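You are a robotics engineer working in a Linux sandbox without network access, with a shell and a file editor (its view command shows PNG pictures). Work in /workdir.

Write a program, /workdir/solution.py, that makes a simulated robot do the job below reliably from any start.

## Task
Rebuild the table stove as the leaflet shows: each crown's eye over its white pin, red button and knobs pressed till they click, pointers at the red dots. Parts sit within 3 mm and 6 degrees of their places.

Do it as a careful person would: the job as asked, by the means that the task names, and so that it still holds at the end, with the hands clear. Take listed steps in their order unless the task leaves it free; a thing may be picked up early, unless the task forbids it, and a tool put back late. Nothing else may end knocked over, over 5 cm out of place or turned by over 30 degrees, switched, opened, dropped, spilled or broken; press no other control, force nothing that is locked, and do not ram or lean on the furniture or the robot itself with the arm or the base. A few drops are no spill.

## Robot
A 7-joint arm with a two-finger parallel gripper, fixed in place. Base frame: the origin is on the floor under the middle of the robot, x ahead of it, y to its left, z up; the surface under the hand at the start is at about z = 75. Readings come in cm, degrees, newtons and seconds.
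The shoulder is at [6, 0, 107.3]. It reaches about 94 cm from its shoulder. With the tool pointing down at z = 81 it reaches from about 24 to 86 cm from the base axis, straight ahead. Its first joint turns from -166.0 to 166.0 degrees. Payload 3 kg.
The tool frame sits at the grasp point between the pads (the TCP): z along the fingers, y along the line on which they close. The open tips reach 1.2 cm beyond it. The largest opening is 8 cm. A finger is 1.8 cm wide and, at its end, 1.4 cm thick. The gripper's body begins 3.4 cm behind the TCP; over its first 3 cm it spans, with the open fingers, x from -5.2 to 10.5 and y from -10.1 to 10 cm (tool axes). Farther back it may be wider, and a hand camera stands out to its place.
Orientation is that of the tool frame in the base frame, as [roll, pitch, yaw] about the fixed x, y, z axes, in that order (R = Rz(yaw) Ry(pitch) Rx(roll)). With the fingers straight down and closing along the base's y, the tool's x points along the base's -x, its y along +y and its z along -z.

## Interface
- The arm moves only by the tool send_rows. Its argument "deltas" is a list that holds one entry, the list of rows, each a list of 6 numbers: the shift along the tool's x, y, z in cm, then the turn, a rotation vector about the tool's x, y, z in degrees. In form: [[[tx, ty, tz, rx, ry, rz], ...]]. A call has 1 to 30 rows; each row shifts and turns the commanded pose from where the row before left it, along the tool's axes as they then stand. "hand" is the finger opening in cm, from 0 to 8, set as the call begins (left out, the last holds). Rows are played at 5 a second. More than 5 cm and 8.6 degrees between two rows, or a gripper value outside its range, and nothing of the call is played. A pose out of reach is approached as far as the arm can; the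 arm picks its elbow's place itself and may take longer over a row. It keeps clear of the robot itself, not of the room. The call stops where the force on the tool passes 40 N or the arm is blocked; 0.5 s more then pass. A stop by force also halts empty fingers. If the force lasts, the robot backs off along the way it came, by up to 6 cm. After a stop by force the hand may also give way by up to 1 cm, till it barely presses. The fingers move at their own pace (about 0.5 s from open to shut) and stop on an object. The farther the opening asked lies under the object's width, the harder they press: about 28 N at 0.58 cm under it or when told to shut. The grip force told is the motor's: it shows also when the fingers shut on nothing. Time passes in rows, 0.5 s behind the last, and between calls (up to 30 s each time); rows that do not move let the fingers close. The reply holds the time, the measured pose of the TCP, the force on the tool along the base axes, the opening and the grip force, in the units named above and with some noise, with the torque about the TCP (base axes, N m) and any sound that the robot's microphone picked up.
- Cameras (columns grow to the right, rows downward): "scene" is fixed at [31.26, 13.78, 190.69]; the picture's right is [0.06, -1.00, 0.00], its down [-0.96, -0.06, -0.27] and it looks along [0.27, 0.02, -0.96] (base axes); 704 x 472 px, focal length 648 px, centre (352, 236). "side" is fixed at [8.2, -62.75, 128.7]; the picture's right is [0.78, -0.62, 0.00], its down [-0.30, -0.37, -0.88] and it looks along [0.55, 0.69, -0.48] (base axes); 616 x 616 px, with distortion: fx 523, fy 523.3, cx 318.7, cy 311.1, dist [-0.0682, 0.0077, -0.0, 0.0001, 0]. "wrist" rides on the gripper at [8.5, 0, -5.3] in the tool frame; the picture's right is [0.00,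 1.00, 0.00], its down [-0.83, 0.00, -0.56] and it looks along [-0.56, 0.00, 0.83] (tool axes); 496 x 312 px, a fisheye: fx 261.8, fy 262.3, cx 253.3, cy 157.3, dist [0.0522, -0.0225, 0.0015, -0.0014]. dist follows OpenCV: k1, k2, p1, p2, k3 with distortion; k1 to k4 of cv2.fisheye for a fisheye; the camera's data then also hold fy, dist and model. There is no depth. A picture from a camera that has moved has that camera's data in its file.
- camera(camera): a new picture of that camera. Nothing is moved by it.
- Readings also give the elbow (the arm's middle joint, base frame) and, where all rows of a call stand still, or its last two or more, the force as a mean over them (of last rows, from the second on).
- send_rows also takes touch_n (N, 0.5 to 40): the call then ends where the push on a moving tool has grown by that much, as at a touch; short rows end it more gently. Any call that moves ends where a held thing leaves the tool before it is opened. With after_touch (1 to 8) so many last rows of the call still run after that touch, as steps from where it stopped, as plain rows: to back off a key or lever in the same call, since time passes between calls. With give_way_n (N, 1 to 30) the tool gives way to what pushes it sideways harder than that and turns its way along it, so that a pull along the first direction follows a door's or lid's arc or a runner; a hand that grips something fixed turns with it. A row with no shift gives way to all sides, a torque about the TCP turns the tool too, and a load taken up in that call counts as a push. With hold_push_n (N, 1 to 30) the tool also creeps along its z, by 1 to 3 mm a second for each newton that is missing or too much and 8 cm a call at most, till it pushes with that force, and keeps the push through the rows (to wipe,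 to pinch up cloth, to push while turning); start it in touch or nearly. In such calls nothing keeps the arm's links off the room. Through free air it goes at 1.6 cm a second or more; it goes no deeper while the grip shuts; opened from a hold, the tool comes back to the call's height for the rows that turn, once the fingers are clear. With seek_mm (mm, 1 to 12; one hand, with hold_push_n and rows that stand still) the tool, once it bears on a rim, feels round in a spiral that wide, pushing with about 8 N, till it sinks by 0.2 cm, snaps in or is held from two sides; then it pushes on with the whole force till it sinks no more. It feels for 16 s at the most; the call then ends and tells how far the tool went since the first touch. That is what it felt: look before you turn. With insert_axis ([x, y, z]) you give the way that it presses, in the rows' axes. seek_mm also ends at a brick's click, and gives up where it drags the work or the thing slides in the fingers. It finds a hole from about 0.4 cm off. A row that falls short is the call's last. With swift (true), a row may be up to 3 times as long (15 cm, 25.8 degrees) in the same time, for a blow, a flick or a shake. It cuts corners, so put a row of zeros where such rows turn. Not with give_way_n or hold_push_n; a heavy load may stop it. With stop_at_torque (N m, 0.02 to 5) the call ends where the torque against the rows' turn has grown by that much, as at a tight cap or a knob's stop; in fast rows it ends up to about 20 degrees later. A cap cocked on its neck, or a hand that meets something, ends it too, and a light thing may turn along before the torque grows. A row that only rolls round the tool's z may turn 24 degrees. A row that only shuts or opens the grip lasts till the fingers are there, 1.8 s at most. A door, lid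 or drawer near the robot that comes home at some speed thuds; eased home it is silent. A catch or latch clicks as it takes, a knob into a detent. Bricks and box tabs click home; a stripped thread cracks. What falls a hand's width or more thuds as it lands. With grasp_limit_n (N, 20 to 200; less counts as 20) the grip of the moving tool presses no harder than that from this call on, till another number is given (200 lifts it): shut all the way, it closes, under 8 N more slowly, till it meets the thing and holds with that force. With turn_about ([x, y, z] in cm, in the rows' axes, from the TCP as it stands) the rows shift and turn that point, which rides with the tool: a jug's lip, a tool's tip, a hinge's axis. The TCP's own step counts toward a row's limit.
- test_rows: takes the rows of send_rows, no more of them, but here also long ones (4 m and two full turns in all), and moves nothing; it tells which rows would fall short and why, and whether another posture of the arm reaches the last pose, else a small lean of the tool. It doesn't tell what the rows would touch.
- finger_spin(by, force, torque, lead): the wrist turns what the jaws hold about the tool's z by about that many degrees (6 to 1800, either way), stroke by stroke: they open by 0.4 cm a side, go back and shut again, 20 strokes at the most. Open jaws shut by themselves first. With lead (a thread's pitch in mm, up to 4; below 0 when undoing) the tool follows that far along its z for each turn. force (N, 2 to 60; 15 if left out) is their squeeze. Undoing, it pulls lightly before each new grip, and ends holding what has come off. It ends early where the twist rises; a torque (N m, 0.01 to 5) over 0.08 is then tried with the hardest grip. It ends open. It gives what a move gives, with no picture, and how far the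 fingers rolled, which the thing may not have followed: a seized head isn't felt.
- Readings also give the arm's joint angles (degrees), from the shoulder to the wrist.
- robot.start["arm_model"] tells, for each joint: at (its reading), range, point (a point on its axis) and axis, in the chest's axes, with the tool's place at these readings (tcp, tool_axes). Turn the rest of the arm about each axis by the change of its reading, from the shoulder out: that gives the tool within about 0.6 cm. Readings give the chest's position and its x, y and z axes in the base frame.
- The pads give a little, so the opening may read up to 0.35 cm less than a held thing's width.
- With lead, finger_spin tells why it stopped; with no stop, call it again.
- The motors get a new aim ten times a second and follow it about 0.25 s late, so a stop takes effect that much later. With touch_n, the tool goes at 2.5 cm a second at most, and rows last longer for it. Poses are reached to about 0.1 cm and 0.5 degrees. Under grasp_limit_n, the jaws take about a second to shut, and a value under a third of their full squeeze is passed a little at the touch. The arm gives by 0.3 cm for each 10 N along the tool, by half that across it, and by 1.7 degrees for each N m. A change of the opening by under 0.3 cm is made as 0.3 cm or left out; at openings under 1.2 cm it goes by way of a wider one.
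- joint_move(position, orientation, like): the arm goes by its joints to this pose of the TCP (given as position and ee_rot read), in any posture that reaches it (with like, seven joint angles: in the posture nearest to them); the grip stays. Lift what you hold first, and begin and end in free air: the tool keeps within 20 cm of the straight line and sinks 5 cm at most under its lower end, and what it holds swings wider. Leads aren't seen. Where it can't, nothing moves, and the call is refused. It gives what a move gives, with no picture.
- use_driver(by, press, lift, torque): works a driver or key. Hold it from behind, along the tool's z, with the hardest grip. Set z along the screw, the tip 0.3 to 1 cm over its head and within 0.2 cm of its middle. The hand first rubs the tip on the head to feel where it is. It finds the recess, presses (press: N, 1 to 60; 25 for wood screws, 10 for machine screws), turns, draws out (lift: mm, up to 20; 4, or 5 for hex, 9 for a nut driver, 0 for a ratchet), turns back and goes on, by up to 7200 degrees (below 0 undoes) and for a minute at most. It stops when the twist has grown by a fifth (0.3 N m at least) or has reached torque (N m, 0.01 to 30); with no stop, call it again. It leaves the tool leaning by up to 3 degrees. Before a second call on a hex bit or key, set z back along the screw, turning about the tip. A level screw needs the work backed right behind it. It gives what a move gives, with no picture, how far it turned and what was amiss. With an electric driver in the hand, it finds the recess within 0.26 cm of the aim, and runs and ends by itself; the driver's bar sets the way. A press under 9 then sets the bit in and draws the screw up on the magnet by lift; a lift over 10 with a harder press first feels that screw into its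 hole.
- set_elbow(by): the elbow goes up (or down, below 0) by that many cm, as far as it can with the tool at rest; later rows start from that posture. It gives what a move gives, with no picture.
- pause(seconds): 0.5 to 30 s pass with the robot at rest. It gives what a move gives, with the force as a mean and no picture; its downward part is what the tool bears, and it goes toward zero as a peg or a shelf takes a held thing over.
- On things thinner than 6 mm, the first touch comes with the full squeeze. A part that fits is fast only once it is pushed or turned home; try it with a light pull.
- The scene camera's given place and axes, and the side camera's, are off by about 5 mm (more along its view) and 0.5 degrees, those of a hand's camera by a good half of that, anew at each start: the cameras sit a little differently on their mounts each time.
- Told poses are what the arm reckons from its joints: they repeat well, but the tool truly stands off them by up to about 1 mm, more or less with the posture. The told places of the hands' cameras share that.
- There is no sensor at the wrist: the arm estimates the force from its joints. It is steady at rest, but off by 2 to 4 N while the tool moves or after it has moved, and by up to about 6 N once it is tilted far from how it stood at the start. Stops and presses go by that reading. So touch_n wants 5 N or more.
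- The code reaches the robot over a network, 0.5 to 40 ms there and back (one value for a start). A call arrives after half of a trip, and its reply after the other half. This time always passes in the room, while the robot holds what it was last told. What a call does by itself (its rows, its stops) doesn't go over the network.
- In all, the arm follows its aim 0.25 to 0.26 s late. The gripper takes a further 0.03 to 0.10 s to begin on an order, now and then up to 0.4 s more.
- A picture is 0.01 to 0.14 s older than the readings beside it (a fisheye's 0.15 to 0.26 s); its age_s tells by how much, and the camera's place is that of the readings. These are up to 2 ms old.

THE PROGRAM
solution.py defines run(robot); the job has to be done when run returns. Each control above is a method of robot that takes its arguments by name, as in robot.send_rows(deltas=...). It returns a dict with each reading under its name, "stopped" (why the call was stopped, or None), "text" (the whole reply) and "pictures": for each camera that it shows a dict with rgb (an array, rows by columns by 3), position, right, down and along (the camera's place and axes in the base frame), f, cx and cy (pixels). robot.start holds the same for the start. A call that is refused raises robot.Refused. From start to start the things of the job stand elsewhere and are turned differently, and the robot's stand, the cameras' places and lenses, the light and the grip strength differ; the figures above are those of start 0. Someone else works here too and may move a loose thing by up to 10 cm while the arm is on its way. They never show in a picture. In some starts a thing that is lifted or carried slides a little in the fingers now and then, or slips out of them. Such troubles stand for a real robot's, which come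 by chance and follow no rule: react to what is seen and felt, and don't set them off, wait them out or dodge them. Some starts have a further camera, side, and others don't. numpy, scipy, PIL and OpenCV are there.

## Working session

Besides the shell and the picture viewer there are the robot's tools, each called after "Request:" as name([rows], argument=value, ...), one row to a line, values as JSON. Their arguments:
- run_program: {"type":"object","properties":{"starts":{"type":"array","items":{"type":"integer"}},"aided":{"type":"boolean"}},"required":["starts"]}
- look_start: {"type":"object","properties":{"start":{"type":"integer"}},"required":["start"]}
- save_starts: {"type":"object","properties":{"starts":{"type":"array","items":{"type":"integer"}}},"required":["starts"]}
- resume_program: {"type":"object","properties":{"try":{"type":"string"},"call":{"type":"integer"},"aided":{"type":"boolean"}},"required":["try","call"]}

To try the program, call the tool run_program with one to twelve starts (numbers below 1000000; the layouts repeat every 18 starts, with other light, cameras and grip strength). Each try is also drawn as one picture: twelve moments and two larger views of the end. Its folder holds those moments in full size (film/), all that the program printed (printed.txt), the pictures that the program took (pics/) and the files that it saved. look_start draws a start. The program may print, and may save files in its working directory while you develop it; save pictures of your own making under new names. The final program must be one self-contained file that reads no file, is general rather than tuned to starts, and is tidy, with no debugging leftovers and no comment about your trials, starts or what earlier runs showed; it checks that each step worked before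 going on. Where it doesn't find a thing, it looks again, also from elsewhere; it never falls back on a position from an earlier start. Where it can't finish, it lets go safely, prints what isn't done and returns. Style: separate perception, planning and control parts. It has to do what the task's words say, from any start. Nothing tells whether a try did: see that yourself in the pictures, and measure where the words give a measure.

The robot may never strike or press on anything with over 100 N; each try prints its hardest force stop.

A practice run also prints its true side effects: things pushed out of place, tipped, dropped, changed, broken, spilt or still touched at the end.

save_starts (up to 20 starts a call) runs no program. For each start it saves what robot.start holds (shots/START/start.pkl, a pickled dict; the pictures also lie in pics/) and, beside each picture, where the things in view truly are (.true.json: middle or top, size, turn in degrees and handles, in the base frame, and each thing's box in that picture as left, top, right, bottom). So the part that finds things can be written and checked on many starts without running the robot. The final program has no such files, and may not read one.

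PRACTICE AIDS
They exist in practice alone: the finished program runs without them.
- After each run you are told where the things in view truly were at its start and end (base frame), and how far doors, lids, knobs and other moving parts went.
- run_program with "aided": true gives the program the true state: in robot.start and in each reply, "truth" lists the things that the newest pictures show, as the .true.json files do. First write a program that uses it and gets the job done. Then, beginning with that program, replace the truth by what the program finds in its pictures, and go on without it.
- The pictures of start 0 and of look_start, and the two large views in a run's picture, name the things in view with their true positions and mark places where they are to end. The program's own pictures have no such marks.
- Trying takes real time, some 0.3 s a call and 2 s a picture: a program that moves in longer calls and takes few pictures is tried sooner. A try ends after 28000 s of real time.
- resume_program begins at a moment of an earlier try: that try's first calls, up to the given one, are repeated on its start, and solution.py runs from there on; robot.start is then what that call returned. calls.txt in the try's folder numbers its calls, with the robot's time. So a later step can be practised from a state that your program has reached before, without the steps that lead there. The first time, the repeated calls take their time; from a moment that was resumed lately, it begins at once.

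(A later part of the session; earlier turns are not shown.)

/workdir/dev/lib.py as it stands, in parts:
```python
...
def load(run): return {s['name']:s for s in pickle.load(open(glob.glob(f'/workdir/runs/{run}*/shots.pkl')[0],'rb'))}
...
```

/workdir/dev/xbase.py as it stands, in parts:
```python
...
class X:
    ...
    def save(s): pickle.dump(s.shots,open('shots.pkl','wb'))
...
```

```bash
cd /workdir; awk '$2>385 && $2<640' runs/075_start231/calls.txt | awk '{printf "%s:%s:%s  ", $1,$2,substr($4,1,4)} END {print ""}'; ls runs/075_start231/pics | grep png | tr '\n' ' '; ls runs/075_start231/film
```

```text
257:385.8:send  258:387.3:send  259:388.0:send  260:389.2:send  261:389.2:came  262:392.6:send  263:393.4:send  264:394.5:send  265:394.6:came  266:397.2:send  267:397.9:send  268:399.1:send  269:402.2:send  270:403.0:send  271:404.9:send  272:406.5:send  273:408.2:send  274:409.4:send  275:409.4:came  276:413.1:send  277:414.3:send  278:414.3:came  279:417.4:send  280:418.5:send  281:418.6:came  282:422.1:send  283:423.2:send  284:423.3:came  285:425.4:send  286:426.6:send  287:426.6:came  288:427.8:send  289:427.8:came  290:429.2:send  291:430.3:send  292:430.3:came  293:434.6:send  294:435.7:send  295:435.8:came  296:438.5:send  297:439.5:send  298:440.6:send  299:440.6:came  300:441.7:send  301:445.3:send  302:446.2:send  303:447.4:send  304:447.4:came  305:448.2:send  306:451.1:send  307:452.0:send  308:453.2:send  309:453.2:came  310:456.0:send  311:456.8:send  312:458.5:send  313:460.3:send  314:461.4:send  315:461.5:came  316:462.2:send  317:463.0:send  318:465.5:send  319:467.1:send  320:469.4:send  321:473.5:send  322:475.0:send  323:476.4:send  324:478.1:send  325:479.0:send  326:485.5:send  327:487.0:send  328:488.2:send  329:488.2:came  330:491.2:send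  331:492.3:send  332:492.4:came  333:497.2:send  334:498.3:send  335:498.3:came  336:501.3:send  337:502.4:send  338:502.5:came  339:505.4:send  340:506.6:send  341:506.6:came  342:516.9:send  343:518.2:send  344:519.4:send  345:519.4:came  346:521.6:send  347:522.8:send  348:522.8:came  349:525.4:send  350:526.4:send  351:527.5:send  352:527.5:came  353:528.3:send  354:531.3:send  355:532.2:send  356:533.3:send  357:533.4:came  358:536.1:send  359:536.8:send  360:539.2:send  361:541.1:send  362:542.2:send  363:542.3:came  364:543.1:send  365:545.6:send  366:547.1:send  367:549.5:send  368:554.1:send  369:555.0:send  370:556.2:send  371:560.1:send  372:561.6:send  373:563.2:send  374:564.8:send  375:565.8:send  376:569.9:send  377:571.4:send  378:572.6:send  379:572.6:came  380:573.4:send  381:574.2:send  382:576.7:send  383:578.3:send  384:580.6:send  385:581.7:send  386:581.8:came  387:585.0:send  388:589.0:send  389:590.5:send  390:591.6:send  391:595.7:send  392:597.3:send  393:598.8:send  394:600.5:send  395:601.5:send  396:603.0:send  397:604.1:send  398:604.1:came  399:607.3:send  400:608.4:send  401:608.4:came  402:614.8:send  403:615.9:send  404:615.9:came  405:618.6:send  406:619.7:send  407:619.7:came  408:621.8:send  409:623.9:send  410:625.7:send  411:626.8:send  412:626.8:came  413:627.7:send  414:628.4:send  415:631.0:send  416:632.5:send  417:634.8:send  418:636.0:send  419:636.0:came  420:638.4:send  
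000_scene.png 000_side.png 000_wrist.png 004_wrist.png 008_wrist.png 011_wrist.png 016_wrist.png 020_wrist.png 024_wrist.png 027_scene.png 034_wrist.png 041_wrist.png 047_wrist.png 056_wrist.png 062_wrist.png 066_wrist.png 077_wrist.png 082_wrist.png 088_wrist.png 094_wrist.png 102_wrist.png 108_wrist.png 112_wrist.png 124_wrist.png 128_wrist.png 131_wrist.png 137_wrist.png 145_wrist.png 149_wrist.png 154_wrist.png 163_wrist.png 166_wrist.png 169_wrist.png 175_wrist.png 183_wrist.png 187_wrist.png 190_wrist.png 200_wrist.png 203_wrist.png 207_wrist.png 212_wrist.png 220_wrist.png 224_wrist.png 228_wrist.png 238_wrist.png 241_wrist.png 244_wrist.png 250_wrist.png 256_wrist.png 261_wrist.png 265_wrist.png 273_wrist.png 277_wrist.png 280_wrist.png 285_wrist.png 293_wrist.png 299_wrist.png 304_wrist.png 314_wrist.png 318_wrist.png 321_wrist.png 324_wrist.png 327_wrist.png 329_wrist.png 332_wrist.png 335_wrist.png 340_wrist.png 345_wrist.png 350_wrist.png 356_wrist.png 372_wrist.png 375_wrist.png 378_wrist.png 381_wrist.png 384_wrist.png 389_wrist.png 392_wrist.png 396_wrist.png 401_wrist.png 407_wrist.png 424_wrist.png 432_wrist.png 444_wrist.png 448_wrist.png 451_wrist.png 454_wrist.png 459_wrist.png 466_wrist.png 479_wrist.png 482_wrist.png 485_wrist.png 488_wrist.png 502_wrist.png 505_wrist.png 509_wrist.png 512_wrist.png 546_wrist.png 549_wrist.png 553_wrist.png 556_wrist.png 558_wrist.png 561_wrist.png 578_wrist.png 581_wrist.png 584_wrist.png 586_wrist.png 589_wrist.png 594_wrist.png 601_wrist.png 619_wrist.png 622_wrist.png 627_wrist.png 629_wrist.png 632_wrist.png 636_wrist.png 639_wrist.png 642_wrist.png 645_wrist.png 648_wrist.png 653_wrist.png 660_wrist.png 665_wrist.png 669_wrist.png 678_wrist.png 682_wrist.png 687_wrist.png 693_wrist.png 700_wrist.png 705_wrist.png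 710_wrist.png 724_wrist.png 728_wrist.png 734_wrist.png 738_scene.png 742_wrist.png 747_wrist.png 752_wrist.png 757_wrist.png 762_wrist.png 767_wrist.png 773_wrist.png 778_wrist.png 783_wrist.png 788_wrist.png 00_0s.png
01_44s.png
02_93s.png
03_129s.png
04_184s.png
05_285s.png
06_393s.png
07_607s.png
08_715s.png
09_839s.png
10_1034s.png
11_1178s.png
```

```bash
cd /workdir; cat > /tmp/sheet.py <<'E'
import sys,json,glob,os
from PIL import Image, ImageDraw
d,a,b,out=sys.argv[1],int(sys.argv[2]),int(sys.argv[3]),sys.argv[4]
fs=[f for f in sorted(glob.glob(d+'/pics/*_wrist.png')) if a<=int(os.path.basename(f)[:3])<=b]
W,H=372,234
n=4
im=Image.new('RGB',(W*n,H*((len(fs)+n-1)//n)))
for i,f in enumerate(fs):
    p=Image.open(f).convert('RGB').resize((W,H))
    j=json.load(open(f[:-4]+'.json'))
    ImageDraw.Draw(p).text((2,2),os.path.basename(f)[:3]+' '+str([round(x) for x in j['position']]),fill=(255,255,0))
    im.paste(p,((i%n)*W,(i//n)*H))
im.save(out)
E
python3 /tmp/sheet.py runs/075_start231 321 407 /tmp/s231.png
```

```text
(no output)
```

View /tmp/s231.png

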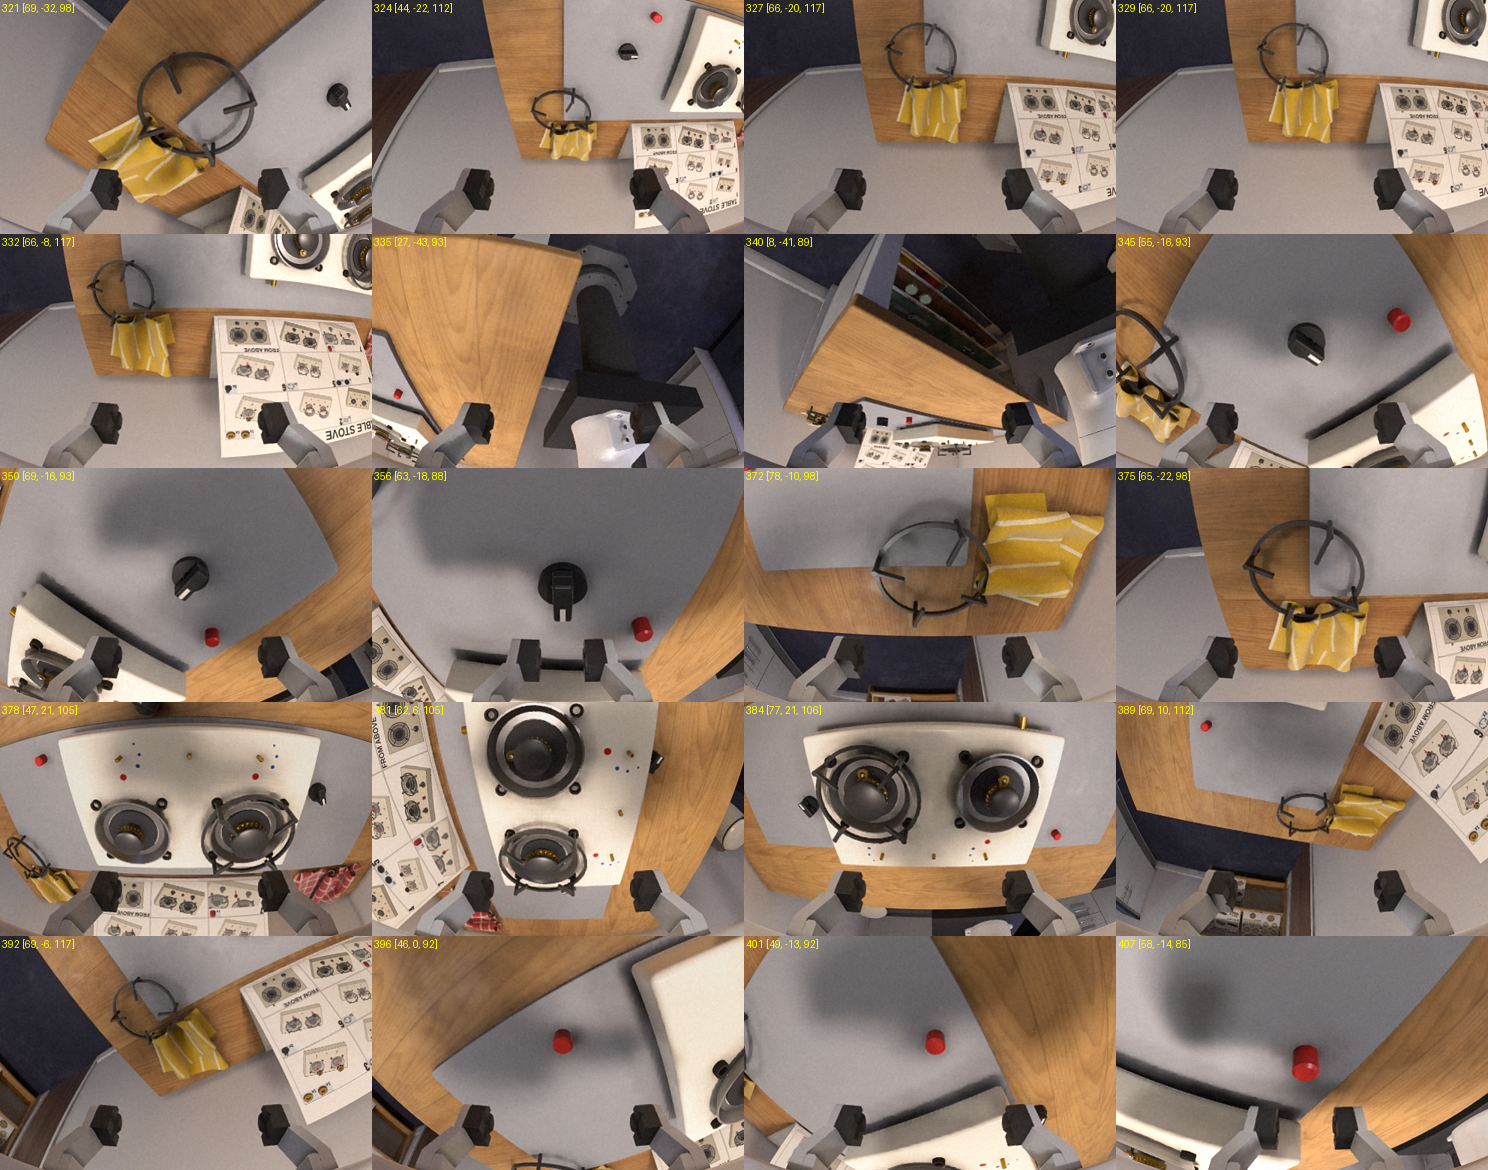

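```bash
cd /workdir; cat dev/t119.py; echo ------; cat dev/lib.py | head -80; echo ------; grep -n "PALM\|def fingers" -A6 src/b_models.py | head -70; echo; cat build.sh
```

```text
exec(open('dev/lib.py').read())
sh=np.array([6,0,107.3])
def mk(L,k,xy,yaw):
    w=place_of(L); p=w.parts[k]
    for q in w.parts[:k]: q.seated=True; q.pose=w.stove@q.seat
    T=w.stove@shift(*xy,0); p.pose=w.flat_on_ground(shift(T[0,3],T[1,3],76.2)@turn('z',yaw_of(w.stove)+yaw)); return w,p
for L,k,xy,yaw in [(12,8,(15.5,-15.9),145),(17,4,(3.3,-17.6),0),(8,5,(5.7,-17.1),0),(15,10,(25.5,-13.7),0),(13,2,(7.8,-16.8),130)]:
    w,p=mk(L,k,xy,yaw); room=Room(w,sh,p); print(L,p.name,P(p.pose),'stove',P(w.stove),plan_grasp(room,p) is not None)
    for q in w.parts:
        if not q.seated and q is not p and q.pose is not None and np.linalg.norm(q.middle-p.middle)<16: print('   nb',q.name,np.round(carry(inverse(w.stove),q.middle),1))
    for a in (0,180):
      for tilt in (-12,0,12):
        g=pinch(turn('z',0),rim_of(p.kind)[1]-0.6+abs(tilt)/60,tilt,2*p.kind.radius,0.35)
        T=shift(*p.pose[:3,3])@turn('z',yaw_of(w.stove)+90+a)@g.take
        print('  ',a,tilt,desc(sh,T),'cost',round(Posture(sh,T).cost,2),np.round(room.arm_clearances(T),2),np.round(room.clearances(fingers(round(g.opening,1)),T),2))
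------
import glob,pickle,sys,os,time
sys.path.insert(0,'/workdir/dev')
from mont import mont
for f in sorted(glob.glob('/workdir/src/*.py')): exec(compile(open(f).read(),f,'exec'))
def load(run): return {s['name']:s for s in pickle.load(open(glob.glob(f'/workdir/runs/{run}*/shots.pkl')[0],'rb'))}
def draw(view,items,centre=None,size=None,sc=3,gamma=0.65):
    im=(255*(view.rgb[:,:,::-1]/255.)**gamma).astype(np.uint8)
    o=np.zeros(2)
    if centre is not None:
        c=view.project(np.array(centre,float)); o=np.round(c-size/2)
        im=cv2.warpAffine(im,np.float32([[1,0,-o[0]],[0,1,-o[1]]]),(size,size))
    im=cv2.resize(im,None,fx=sc,fy=sc,interpolation=cv2.INTER_CUBIC)
    for m,T in items:
        ol=Outline(m,T,view,3.0)
        if not len(ol.points): continue
        ol.search(T,2.0); ms=ol.misses(T)
        for p,me,d in zip(ol.pixels(T),ol.merit,ms):
            col=(0,255,0) if me>0.4 and abs(d)<0.7 else (0,0,255)
            q=((p-o+0.5)*sc-0.5)*8
            cv2.circle(im,(int(q[0]),int(q[1])),6,col,-1,cv2.LINE_AA,3)
    return im
def rect(view,T,half,res):
    hx,hy=(half,half) if np.isscalar(half) else half
    X,Y=np.meshgrid(np.arange(-hx,hx,res),np.arange(hy,-hy,-res))
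    return np.clip(sample(view.rgb,view.project(carry(T,np.stack([X,Y,0*X],-1))))[:,:,::-1],0,255).astype(np.uint8)
import json
def st(i): return pickle.load(open(f'/workdir/shots/{i}/start.pkl','rb'))
def truth(i):
    d={}
    for f in glob.glob(f'/workdir/shots/{i}/pics/*.true.json'):
        for t in json.load(open(f))['things']: d[(t['name'],tuple(t['centre']))]=t
    return list(d.values())
def tool_of(p): return pose(p['tcp'],Rotation.from_euler('xyz',p['ee_rot'],degrees=True).as_matrix())
def P(T): return f"({T[0,3]:.2f} {T[1,3]:.2f} {T[2,3]:.2f} yaw {yaw_of(T):.1f} lean {lean_of(T):.1f})"
def U(T): u=untwist(T); return f"[{u[0]:.2f} {u[1]:.2f} {u[2]:.2f} | {np.degrees(u[3]):.1f} {np.degrees(u[4]):.1f} {np.degrees(u[5]):.1f}]"
def place_of(i):
    d=pickle.load(open('/workdir/dev/places.pkl','rb'))[i]; w=Workplace(); w.stove,w.board,w.leaflet=d['stove'],d['board'],d['leaflet']
    for p,T in zip(w.parts,d['parts']): p.pose=T
    return w
def desc(sh,T):
    p=Posture(sh,T); l,h=lean_and_heading(T); return f"head {h:.0f} lean {np.degrees(np.linalg.norm(l)):.0f} reach {p.reach:.1f} bend {p.bend:.0f} swiv {p.swivel:.0f} roll {p.roll:.0f}"
import re
class Rec:
    def __init__(s,run):
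        s.dir=glob.glob(f'/workdir/runs/{run}*')[0]; s.log=pickle.load(open(s.dir+'/rec.pkl','rb')); s.txt=open(s.dir+'/log.txt').read()
        m=re.findall(r'corr \[(.*?)\]',s.txt); u=np.array(m[-1].replace('|','').split(),float) if m else np.zeros(6); s.corr=twist(np.r_[u[:3],np.radians(u[3:])])
    def state(s,i):
        while 'position' not in s.log[i][2]: i-=1
        return s.log[i][2]
    def tool(s,i): r=s.state(i); return pose(r['position'],Rotation.from_euler('xyz',r['ee_rot'],degrees=True).as_matrix())
    def pics(s,a,b): return [i for i in range(a,min(b+1,len(s.log))) if s.log[i][0]=='camera']
    def view(s,i):
        (n,p),=s.log[i][2]['pictures'].items(); p=dict(p); p['rgb']=cv2.imdecode(p['rgb'],1)
        return View(p,s.corr).behind([(finger_shadow(s.state(i)['grip_width']),s.tool(i))]) if n=='wrist' else View(p)
def grid(ims,n,path='/workdir/v/a.png'):
    ims=list(ims)
    while len(ims)%n: ims.append(0*ims[0])
    cv2.imwrite(path,np.vstack([np.hstack(ims[i:i+n]) for i in range(0,len(ims),n)]))
class Replay:
    class Refused(Exception): pass
    class End(Exception): pass
    def __init__(s,run,upto=10**9):
        s.rec=Rec(run); s.i=0; s.upto=upto; s.start=s._dec(s.rec.log[0][2])
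    def _dec(s,o):
        o=dict(o)
        if 'pictures' in o: o['pictures']={n:{**p,'rgb':cv2.imdecode(p['rgb'],1)} for n,p in o['pictures'].items()}
        return o
    def __getattr__(s,n):
        def call(**k):
            s.i+=1
            if s.i>s.upto or s.rec.log[s.i][0]!=n: raise Replay.End(f'{s.i} {n}')
            return s._dec(s.rec.log[s.i][2])
        return call
def place_at(r,n):
    snap=pickle.load(open(r.dir+'/snap.pkl','rb')); s=snap[max(k for k in snap if k<=n)]; r.corr=s['corr']['wrist']
    w=Workplace(); w.stove,w.board,w.leaflet=s['stove'],s['board'],s['leaflet']
    for p,(T,se) in zip(w.parts,s['parts']): p.pose,p.seated=T,se
    return w
def case(c):
    w=Workplace(); w.stove,w.board,w.leaflet=c['stove'],c['board'],c['leaflet']
------
130:def fingers(opening):
131-    sides = [(s * opening / 2, s) for s in (-1, 1)]
132-    return Model([*(Box((-0.9, y, -0.6), (0.9, y + 1.4 * s, 1.2)) for y, s in sides),
133-                  *(Box((-1.05, y + 0.8 * s, -3.4), (1.05, y + 2.65 * s, -0.6)) for y, s in sides)])
134-
135-
136-def finger_shadow(opening):
--
143:PALM = Model([Box((-2.05, -10.2, -6.5), (2.05, 10.2, -3.4)),
144-              Box((-2.5, -10.3, -13.5), (2.5, 10.3, -6.5)),
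145-              Box((-5.2, -1.5, -8.3), (-2.5, 1.5, -4.6)),
146-              Box((-1.4, -1.4, -2.7), (1.4, 1.4, 0.2), shift(8.6, 0, -5.45) @ turn("y", -34.3)),
147-              Box((2.5, -0.6, -9.8), (9, 0.6, -6.5)),
148-              Box((-3.7, -9.5, -14.5), (3.7, 0, -10.3)),
149-              disc(4.7, -30, -10.3)])

#!/bin/bash
cd /workdir
python - "$@" <<'P'
import glob,sys
parts=[open(f).read().strip('\n') for f in sorted(glob.glob('src/*.py'))]
if len(sys.argv)>1: parts.append(open('dev/tail.py').read())
open('solution.py','w').write('\n\n\n'.join(parts)+'\n')
P
python -c "
import time;t=time.time()
import solution;print('import',round(time.time()-t,1))"
```

```bash
cd /workdir; cat src/f_control.py; sed -n 310,350p src/g_task.py
```

```text
# ============================================================================
# Control: moving, touching and gripping
# ============================================================================

TOUCH_FORCE, TAUT_FORCE, SEEK_FORCE, PRESS_FORCE = 6.0, 8.0, 10.0, 30.0
TUGS = 4
CLEAR_LEVEL = TABLE_LEVEL + 23
GIVE = 0.035  # cm by which the arm yields for each newton along the tool


class Setback(Exception):
    """A step did not go as planned."""


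class Impasse(Exception):
    """The job can't be finished."""


class Arm:
    def __init__(self, robot):
        self.robot, self.state = robot, robot.start
        chest = pose(robot.start["chest position"], np.array(robot.start["chest axes"]).T)
        self.shoulder = carry(chest, robot.start["arm_model"]["point"][1])
        self.opening, self.clicks = robot.start["grip_width"], 0

    @property
    def pose(self):
        return pose(self.state["position"], Rotation.from_euler("xyz", self.state["ee_rot"], degrees=True).as_matrix())

    @property
    def roll(self):
        return self.state["joint angles"][6]

    @property
    def elbow_drift(self):
        return abs(self.state["joint angles"][2])

    @property
    def heading(self):
        return lean_and_heading(self.pose)[1]

    @property
    def width(self):
        return self.state["grip_width"]

    @property
    def empty(self):
        """Whether the fingers have met."""
        return self.width < 0.05

    def play(self, poses, **options):
        """Go through the poses, a row for each; False if the robot stopped on the way."""
        self.opening = options.get("hand", self.opening)
        steps = [untwist(inverse(A) @ B) for A, B in zip([self.pose, *poses], poses)]
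        rows = [[*map(float, step[:3]), *map(math.degrees, step[3:])] for step in steps]
        for first in range(0, len(rows), 30):
            self.state = self.robot.send_rows(deltas=[rows[first:first + 30]], **options)
            self.clicks += any(word in str(self.state.get("heard")) for word in ("snap", "click"))
            if self.state["stopped"]:
                return False
        return True

    def follow(self, poses, **options):
        """Go through poses in free air."""
        if not self.play(poses, **options):
            raise Setback(f"the arm was stopped ({self.state['stopped']})")
        distance, angle = gap(self.pose, poses[-1])
        if distance > 1.0 or angle > 4:
            raise Setback("the arm fell short of its goal")

    def settle(self, goal, step=2.0):
        """Go to a pose in free air as exactly as the arm can."""
        self.follow(straight(self.pose, goal, step))
        distance, angle = gap(self.pose, goal)
        if distance > 0.06 or angle > 0.3:
            self.follow([goal])

    def rise_to(self, level):
        """Go straight up as far towards a level as the arm gets."""
        if self.pose[2, 3] < level - 0.5:
            self.play(straight(self.pose, shift(z=level - self.pose[2, 3]) @ self.pose, CARRY_SHIFT))

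    def draw_in(self, bearing):
        """Go by the joints to a pose near the robot, with the elbow straight over the arm."""
        roll = float(np.clip(self.roll, *np.add(ROLL_LIMITS, (30, -30))))
        goal = drawn_in(bearing, roll)
        self.rise_to(CLEAR_LEVEL)
        self.state = self.robot.joint_move(
            position=goal[:3, 3].tolist(), like=[bearing, -30, 0, 142, 0, 68, roll],
            orientation=Rotation.from_matrix(goal[:3, :3]).as_euler("xyz", degrees=True).tolist())
        if gap(self.pose, goal)[0] > 3:
            raise Setback("the arm could not be drawn in")

    def rest(self):
        """Stand still; returns the mean force on the tool."""
        self.play([self.pose] * 3)
        return np.array(self.state.get("mean force", self.state["force"]))

    def grip(self, opening):
        if opening != self.opening:
            self.play([self.pose] * 4, hand=float(opening))

    def feel(self, way, step, force=TOUCH_FORCE):
        """Move by the vector `way` until something is touched; True if it was."""
        start = self.pose
        return not self.play(straight(start, pose(way) @ start, step), touch_n=force)

    def seek(self, direction):
        """Bear on a rim and feel round in a small spiral till the held part sinks in."""
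        axis = self.pose[:3, :3].T @ direction
        self.play([self.pose] * 3, hold_push_n=SEEK_FORCE, seek_mm=3.0, insert_axis=axis.tolist())

    def pinch_up(self):
        """Bear lightly on what the open fingers touch and shut them."""
        self.play([self.pose] * 6, hold_push_n=TOUCH_FORCE + 2)
        self.play([self.pose] * 6, hold_push_n=TOUCH_FORCE + 2, hand=0.0)

    def tug(self, poses, least):
        """Pull through close-set poses, past the first `least` only while something resists.

        Where the arm is held back, it eases off and pulls again.
        """
        done, tugs = 0, 0
        while done < len(poses) and tugs < TUGS and (done < least or math.hypot(*self.state["force"][:2]) > TAUT_FORCE):
            if self.play(poses[done:done + 4]):
                done += 4
            else:
                done, tugs, least = max(done - 8, 0), tugs + 1, max(least, done + 4)
                self.play(straight(self.pose, poses[done], 0.5))

    def press_until_click(self, direction, idle):
        """Push harder step by step till a click is heard or the force allowed is reached."""
        for _ in range(12):
            if self.clicks or (idle - self.state["force"]) @ direction > PRESS_FORCE:
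                break
            self.play([pose(direction * 0.08 * k) @ self.pose for k in (1, 2)])

    def ease(self, direction, idle):
        """Take the push along a direction off the tool."""
        push = (idle - self.state["force"]) @ direction
        if push > 4:
            self.play([pose(-direction * GIVE * (push - 3)) @ self.pose])


class Cameras:
    def __init__(self, robot, arm):
        self.robot, self.arm = robot, arm
        self.mount = inverse(arm.pose) @ View(robot.start["pictures"]["wrist"]).told
        self.corrections = {}

    def view(self, name):
        return View(self.robot.camera(camera=name)["pictures"][name], self.corrections.get(name))

    def wrist(self):
        """A wrist picture taken at rest, with the fingers masked out."""
        self.arm.rest()
        return self.view("wrist").behind([(finger_shadow(self.arm.width), self.arm.pose)])
            if self.held:
                self.disturbed = True
                self.arm.play(straight(self.arm.pose, shift(z=2.5) @ self.arm.pose, 1.0))
                self.set_down()
        except Setback as setback:
            print(f"While setting it down: {setback}.")
        if self.held:
            self.arm.feel(-UP * (self.arm.pose[2, 3] - TABLE_LEVEL), 0.4)
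            self.held.pose, self.held = self.arm.pose @ inverse(self.grasp.hold), None
        self.arm.grip(min(8.0, max(self.arm.opening, self.arm.width + 1.0, 1.3)))
        if self.arm.pose[2, 3] < TABLE_LEVEL + 25:
            self.arm.play(straight(self.arm.pose, backed_off(self.arm.pose, 4.0), 1.2))

    # ---- seating ---------------------------------------------------------------

    def seats(self, part):
        return twins(part.kind, self.place.stove @ part.seat)

    def over_seat(self, part, height):
        """The tool's pose that holds the part at a height over its seat."""
        twin = nearest_twin(part.kind, self.place.stove @ part.seat, self.goal)
        if not part.kind.period:
            twin = twin @ turn("z", yaw_of(inverse(twin) @ self.goal))
        return twin @ shift(z=height) @ self.grasp.hold

    def bring_to_seat(self, part):
        """Carry the held part over its seat; a support stays higher, as it may have sagged on the way."""
        _, self.goal = plan_release(self.room(), part.kind, self.seats(part), self.grasp)
        if self.goal is None:
            raise Setback("it can't be seated as it is held")
        self.travel(self.over_seat(part, ENTRY[part.kind] + (6.5 if part.kind is SUPPORT else 2.5)))

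    def line_up(self, part):
        """Hold the part just over its seat, judging both in the same picture."""
        height = ENTRY[part.kind] + 0.7
        for _ in range(6):
            planned = self.grasp.hold
            if not self.track_stove([self.look_at_hand()], part.seat):
                raise Setback("the stove is not where it was seen")
            distance, angle = gap(self.arm.pose, self.over_seat(part, height))
            if distance < 0.3 and angle < 2:
```

```bash
cd /workdir; cat src/b_models.py | sed -n 1,260p; cat dev/mk.py; cat dev/x5.py
```

```text
# ============================================================================
# Models: the stove, its parts, the things around it and the hand
# ============================================================================
# The stove's frame lies in the middle of its top, y towards the burners.  A
# part's frame lies in the middle of its foot, y towards its eye or pointer.

TABLE_LEVEL = 75.0
STOVE_HALF, STOVE_HEIGHT = np.array([18.0, 12.0]), 5.55
BOARD_HALF, BOARD_HEIGHT = np.array([43.0, 16.5]), 1.2
LARGE_BURNER, SMALL_BURNER = shift(-8.8, 3.3), shift(8.8, 3.3)
KNOB_SPINDLES, BUTTON_SPINDLE = (shift(-8.8, -8.4), shift(8.8, -8.4)), shift(0, -8.4)
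QUARTERS = [turn("z", angle) for angle in (45, 135, 225, 315)]


def burner(frame, cup, bore, pin):
    cup_profile = [(bore, 0.4), (cup, 0.4), (cup, 1.4), (bore, 1.4)]
    return [disc(3.9, 0, 0.4, frame=frame, tone=-1),
            Lathe(cup_profile, frame, trust=0.6, creases=(2, 3)),
            disc(0.22, 0.4, 2.0, frame=frame @ shift(y=pin), trust=0.6),
            *(tube(0.475, 0.8, 0, 0.7, frame=frame @ q @ shift(7), tone=-1) for q in QUARTERS)]


def spindle(frame, height):
    return Lathe([(0, 0), (0.3, 0), (0.3, height - 0.1), (0.2, height), (0, height)], frame, tone=-1)


def dial(frame):
    dots = ((90, 2.75, 0.46), (150, 2.55, 0.27), (185, 2.55, 0.2), (220, 2.55, 0.155))
    return [spindle(frame, 1.4),
            *(disc(r, 0, 0.02, frame=frame @ turn("z", a) @ shift(d), tone=-1) for a, d, r in dots)]


def slab(half, low, high, **look):
    return Box((*-half, low), (*half, high), **look)


FITTINGS = Model([*burner(LARGE_BURNER, 2.2, 1.6, 3.3), *burner(SMALL_BURNER, 1.8, 1.21, 2.6),
                  *dial(KNOB_SPINDLES[0]), *dial(KNOB_SPINDLES[1]), spindle(BUTTON_SPINDLE, 1.0)])
STOVE_BODY = Model([slab(STOVE_HALF, -STOVE_HEIGHT, 0), Box((10.3, 12, -4), (11.7, 13.8, -1.6), trust=0)])
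STOVE_SKETCH = Model([*FITTINGS.solids, slab(STOVE_HALF, -0.4, -0.1)])
BOARD = Model([slab(BOARD_HALF, -BOARD_HEIGHT, 0)])
TABLE = Model([Box((-200, -200, 0), (200, 200, TABLE_LEVEL))])
TABLE_MIDDLE = Model([Box((-58, -37, -20), (58, 37, -BOARD_HEIGHT))])  # in the board's frame
TABLE_EDGE = Model([Box((-12, 0, -0.02), (12, 0.02, 0))])
LEAFLET = Model([Box((-21, 0, -0.2), (21, 31, 0), turn("x", 62))])


def ring_solids():
    profile = [(4.07, 0), (5.15, 0), (5.965, 1.55), (5.71, 1.55), (4.93, 0.25), (4.07, 0.25)]
    return [Lathe(profile, creases=(2, 3, 4, 5))]


def crown_solids(radius, spigot, hole, eye):
    profile = [(0, 0), (spigot, 0), (spigot, 0.9), (radius, 0.9), (radius, 1.3), (radius - 0.025, 2.1),
               (hole, 2.1), (hole, 1.3), (0, 1.3)]
    return [Lathe(profile, creases=(6,)), tube(0.34, 0.66, 0.88, 1.3, frame=shift(y=eye), trust=2.0)]


def lid_solids(radius, spigot):
    profile = [(0, 0), (spigot, 0), (spigot, 0.7), (radius, 0.7), (radius, 1.39), (radius - 0.5, 1.48), (0, 1.5)]
    return [Lathe(profile)]


def support_solids(tone=-1):
    posts = [disc(0.345, 0, 4.62, frame=q @ shift(7.02), tone=tone) for q in QUARTERS]
    arms = [Box((3.65, -0.23, 3.95), (7, 0.23, 4.56), q, tone=tone) for q in QUARTERS]
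    return [tube(6.75, 7.25, 1.7, 2.34, tone=tone), *posts, *arms]


def knob_solids():
    return [disc(1.8, 0, 0.8, tone=-1),
            Box((-0.6, -1.7, 0.8), (0.6, 1.7, 1.5), tone=-1, trust=0.3),
            Box((-0.55, -1.68, 1.5), (0.55, 1.68, 2.5), tone=-1),
            Box((-0.18, 0.3, 2.53), (0.18, 1.55, 2.55), tone=1, trust=3.0)]


def button_solids():
    profile = [(0.38, 0), (0.895, 0), (0.895, 1.62), (0.7, 1.8), (0, 1.8), (0, 1.0), (0.3, 1.0), (0.3, 0.1)]
    return [Lathe(profile, creases=(0,))]


def is_neutral(r, g, b):
    return np.abs(r - b) < 0.2 * (r + b) + 6


def is_brass(r, g, b):
    return (g - b > 0.36 * (g + b)) & (r - g < 0.27 * (r + g)) & (r > g)


def is_red(r, g, b):
    return r - g > 0.29 * (r + g)


class Kind:
    """A kind of part: a round core, marks that show its turn, and after how many degrees these repeat."""

    def __init__(self, name, solids, hue, period=0):
        self.name, self.hue, self.period = name, hue, period
        self.model, self.core = Model(solids), Model(solids[:1])
        self.marks = Model(solids[1:]) if period else None
        self.cloud = self.model.skin(0.35)
        self.middle = self.core.centres[0]
        self.radius = np.hypot(*self.core.skin(1).T[:2]).max()
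        self.wide, self.flat = self.radius > 5, self.radius > 2


RING = Kind("drip ring", ring_solids(), is_neutral)
LARGE_CROWN = Kind("large crown", crown_solids(2.8, 1.47, 1.25, 3.3), is_brass, 360)
SMALL_CROWN = Kind("small crown", crown_solids(2.1, 1.07, 0.86, 2.6), is_brass, 360)
LARGE_LID = Kind("large lid", lid_solids(2.79, 1.15), is_neutral)
SMALL_LID = Kind("small lid", lid_solids(2.09, 0.77), is_neutral)
SUPPORT = Kind("pan support", support_solids(), is_neutral, 90)
KNOB = Kind("knob", knob_solids(), is_neutral, 360)
BUTTON = Kind("red button", button_solids(), is_red)
GLINTING_SUPPORT = Model(support_solids(tone=0))
SPIGOT_RADII = {LARGE_LID: 1.15, SMALL_LID: 0.77}

LEAFLET_STEPS = [
    ("left drip ring", RING, LARGE_BURNER), ("right drip ring", RING, SMALL_BURNER),
    ("large crown", LARGE_CROWN, LARGE_BURNER @ shift(z=0.45)),
    ("small crown", SMALL_CROWN, SMALL_BURNER @ shift(z=0.45)),
    ("large lid", LARGE_LID, LARGE_BURNER @ shift(z=1.78)),
    ("small lid", SMALL_LID, SMALL_BURNER @ shift(z=1.78)),
    ("left pan support", SUPPORT, LARGE_BURNER), ("right pan support", SUPPORT, SMALL_BURNER),
    ("left knob", KNOB, KNOB_SPINDLES[0]), ("right knob", KNOB, KNOB_SPINDLES[1]),
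    ("red button", BUTTON, BUTTON_SPINDLE)]


@functools.cache
def fingers(opening):
    sides = [(s * opening / 2, s) for s in (-1, 1)]
    return Model([*(Box((-0.9, y, -0.6), (0.9, y + 1.4 * s, 1.2)) for y, s in sides),
                  *(Box((-1.05, y + 0.8 * s, -3.4), (1.05, y + 2.65 * s, -0.6)) for y, s in sides)])


def finger_shadow(opening):
    """The fingers with a margin, for masking them out of pictures."""
    sides = [(s * opening / 2, s) for s in (-1, 1)]
    return Model([*(Box((-1.0, y - 0.1 * s, -1.2), (1.0, y + 1.55 * s, 1.3)) for y, s in sides),
                  *(Box((-1.2, y + 0.3 * s, -4.0), (1.2, y + 2.9 * s, -0.8)) for y, s in sides)])


PALM = Model([Box((-2.05, -10.2, -6.5), (2.05, 10.2, -3.4)),
              Box((-2.5, -10.3, -13.5), (2.5, 10.3, -6.5)),
              Box((-5.2, -1.5, -8.3), (-2.5, 1.5, -4.6)),
              Box((-1.4, -1.4, -2.7), (1.4, 1.4, 0.2), shift(8.6, 0, -5.45) @ turn("y", -34.3)),
              Box((2.5, -0.6, -9.8), (9, 0.6, -6.5)),
              Box((-3.7, -9.5, -14.5), (3.7, 0, -10.3)),
              disc(4.7, -30, -10.3)])
# usage: mk.py exp.py run@call [run@call ...] ; builds a dev solution.py which resumes with injected state
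import sys,pickle,base64,glob,os,subprocess,numpy as np
os.chdir('/workdir'); snaps=[]
for a in sys.argv[2:]:
    run,call=a.split('@'); f=f'dev/snap/{run}.pkl'
    if not os.path.exists(f): f=f'runs/{run}/snap.pkl'
    S=pickle.load(open(f,'rb')); k=max(c for c in S if c<=int(call)); s=dict(S[k])
    log=pickle.load(open(f'runs/{run}/rec.pkl','rb')); i=int(call)
    while 'position' not in log[i][2]: i-=1
    s['at']=log[i][2]['position']; s['name']=a
    if os.path.exists(f'dev/snap/{run}.extra.pkl'): s.update(pickle.load(open(f'dev/snap/{run}.extra.pkl','rb')))
    snaps.append(s)
subprocess.run(['./build.sh','dev'],stdout=subprocess.DEVNULL)
open('solution.py','a').write(f'''
import base64
_STATES=pickle.loads(base64.b64decode({base64.b64encode(pickle.dumps(snaps))!r}))
def _job(robot):
    s=min(_STATES,key=lambda s:np.linalg.norm(np.array(s['at'])-robot.start['position'])); _print('state',s['name'])
    a=Arm.__new__(Arm); a.robot=robot; a.state=robot.start; a.shoulder=s['shoulder']; a.opening=robot.start['grip_width']; a.clicks=0
    c=Cameras.__new__(Cameras); c.robot=robot; c.arm=a; c.mount=s['mount']; c.corrections=s['corr']
    A0,C0,V0=Arm,Cameras,View; g=globals(); g['Arm']=lambda r:a; g['Cameras']=lambda r,x:c; g['View']=lambda p:None
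    class R: start={{'pictures':{{'scene':None}}}}
    j=Job(R); g['Arm'],g['Cameras'],g['View']=A0,C0,V0
    w=j.place; w.stove,w.board,w.leaflet=s['stove'],s['board'],s['leaflet']; j.side=s['side']; j.s=s
    for p,(T,seated) in zip(w.parts,s['parts']): p.pose,p.seated=T,seated
    return j
def _tr(robot,tag,cam='scene'):
    r=robot.camera(camera=cam)
    _print(f"#{{len(_R[0].log)-1}}",tag,[(t['name'][:6],t['centre'],t.get('yaw'),t.get('tilt')) for t in r.get('truth',[]) if any(x in t['name'] for x in ('napkin','towel','support','board')) and t['centre'][2]<83.9 and not (t['name'][0]=='r' and abs(t['centre'][1]+28.6)<1)])
'''+open(sys.argv[1]).read())

def _run(robot):
    j=_job(robot); j.get_bearings=lambda:None
    try:
        j.rebuild(); j.park()
    except (Setback,Impasse) as e: print(e); j.let_go()
    print(j.undone())
```

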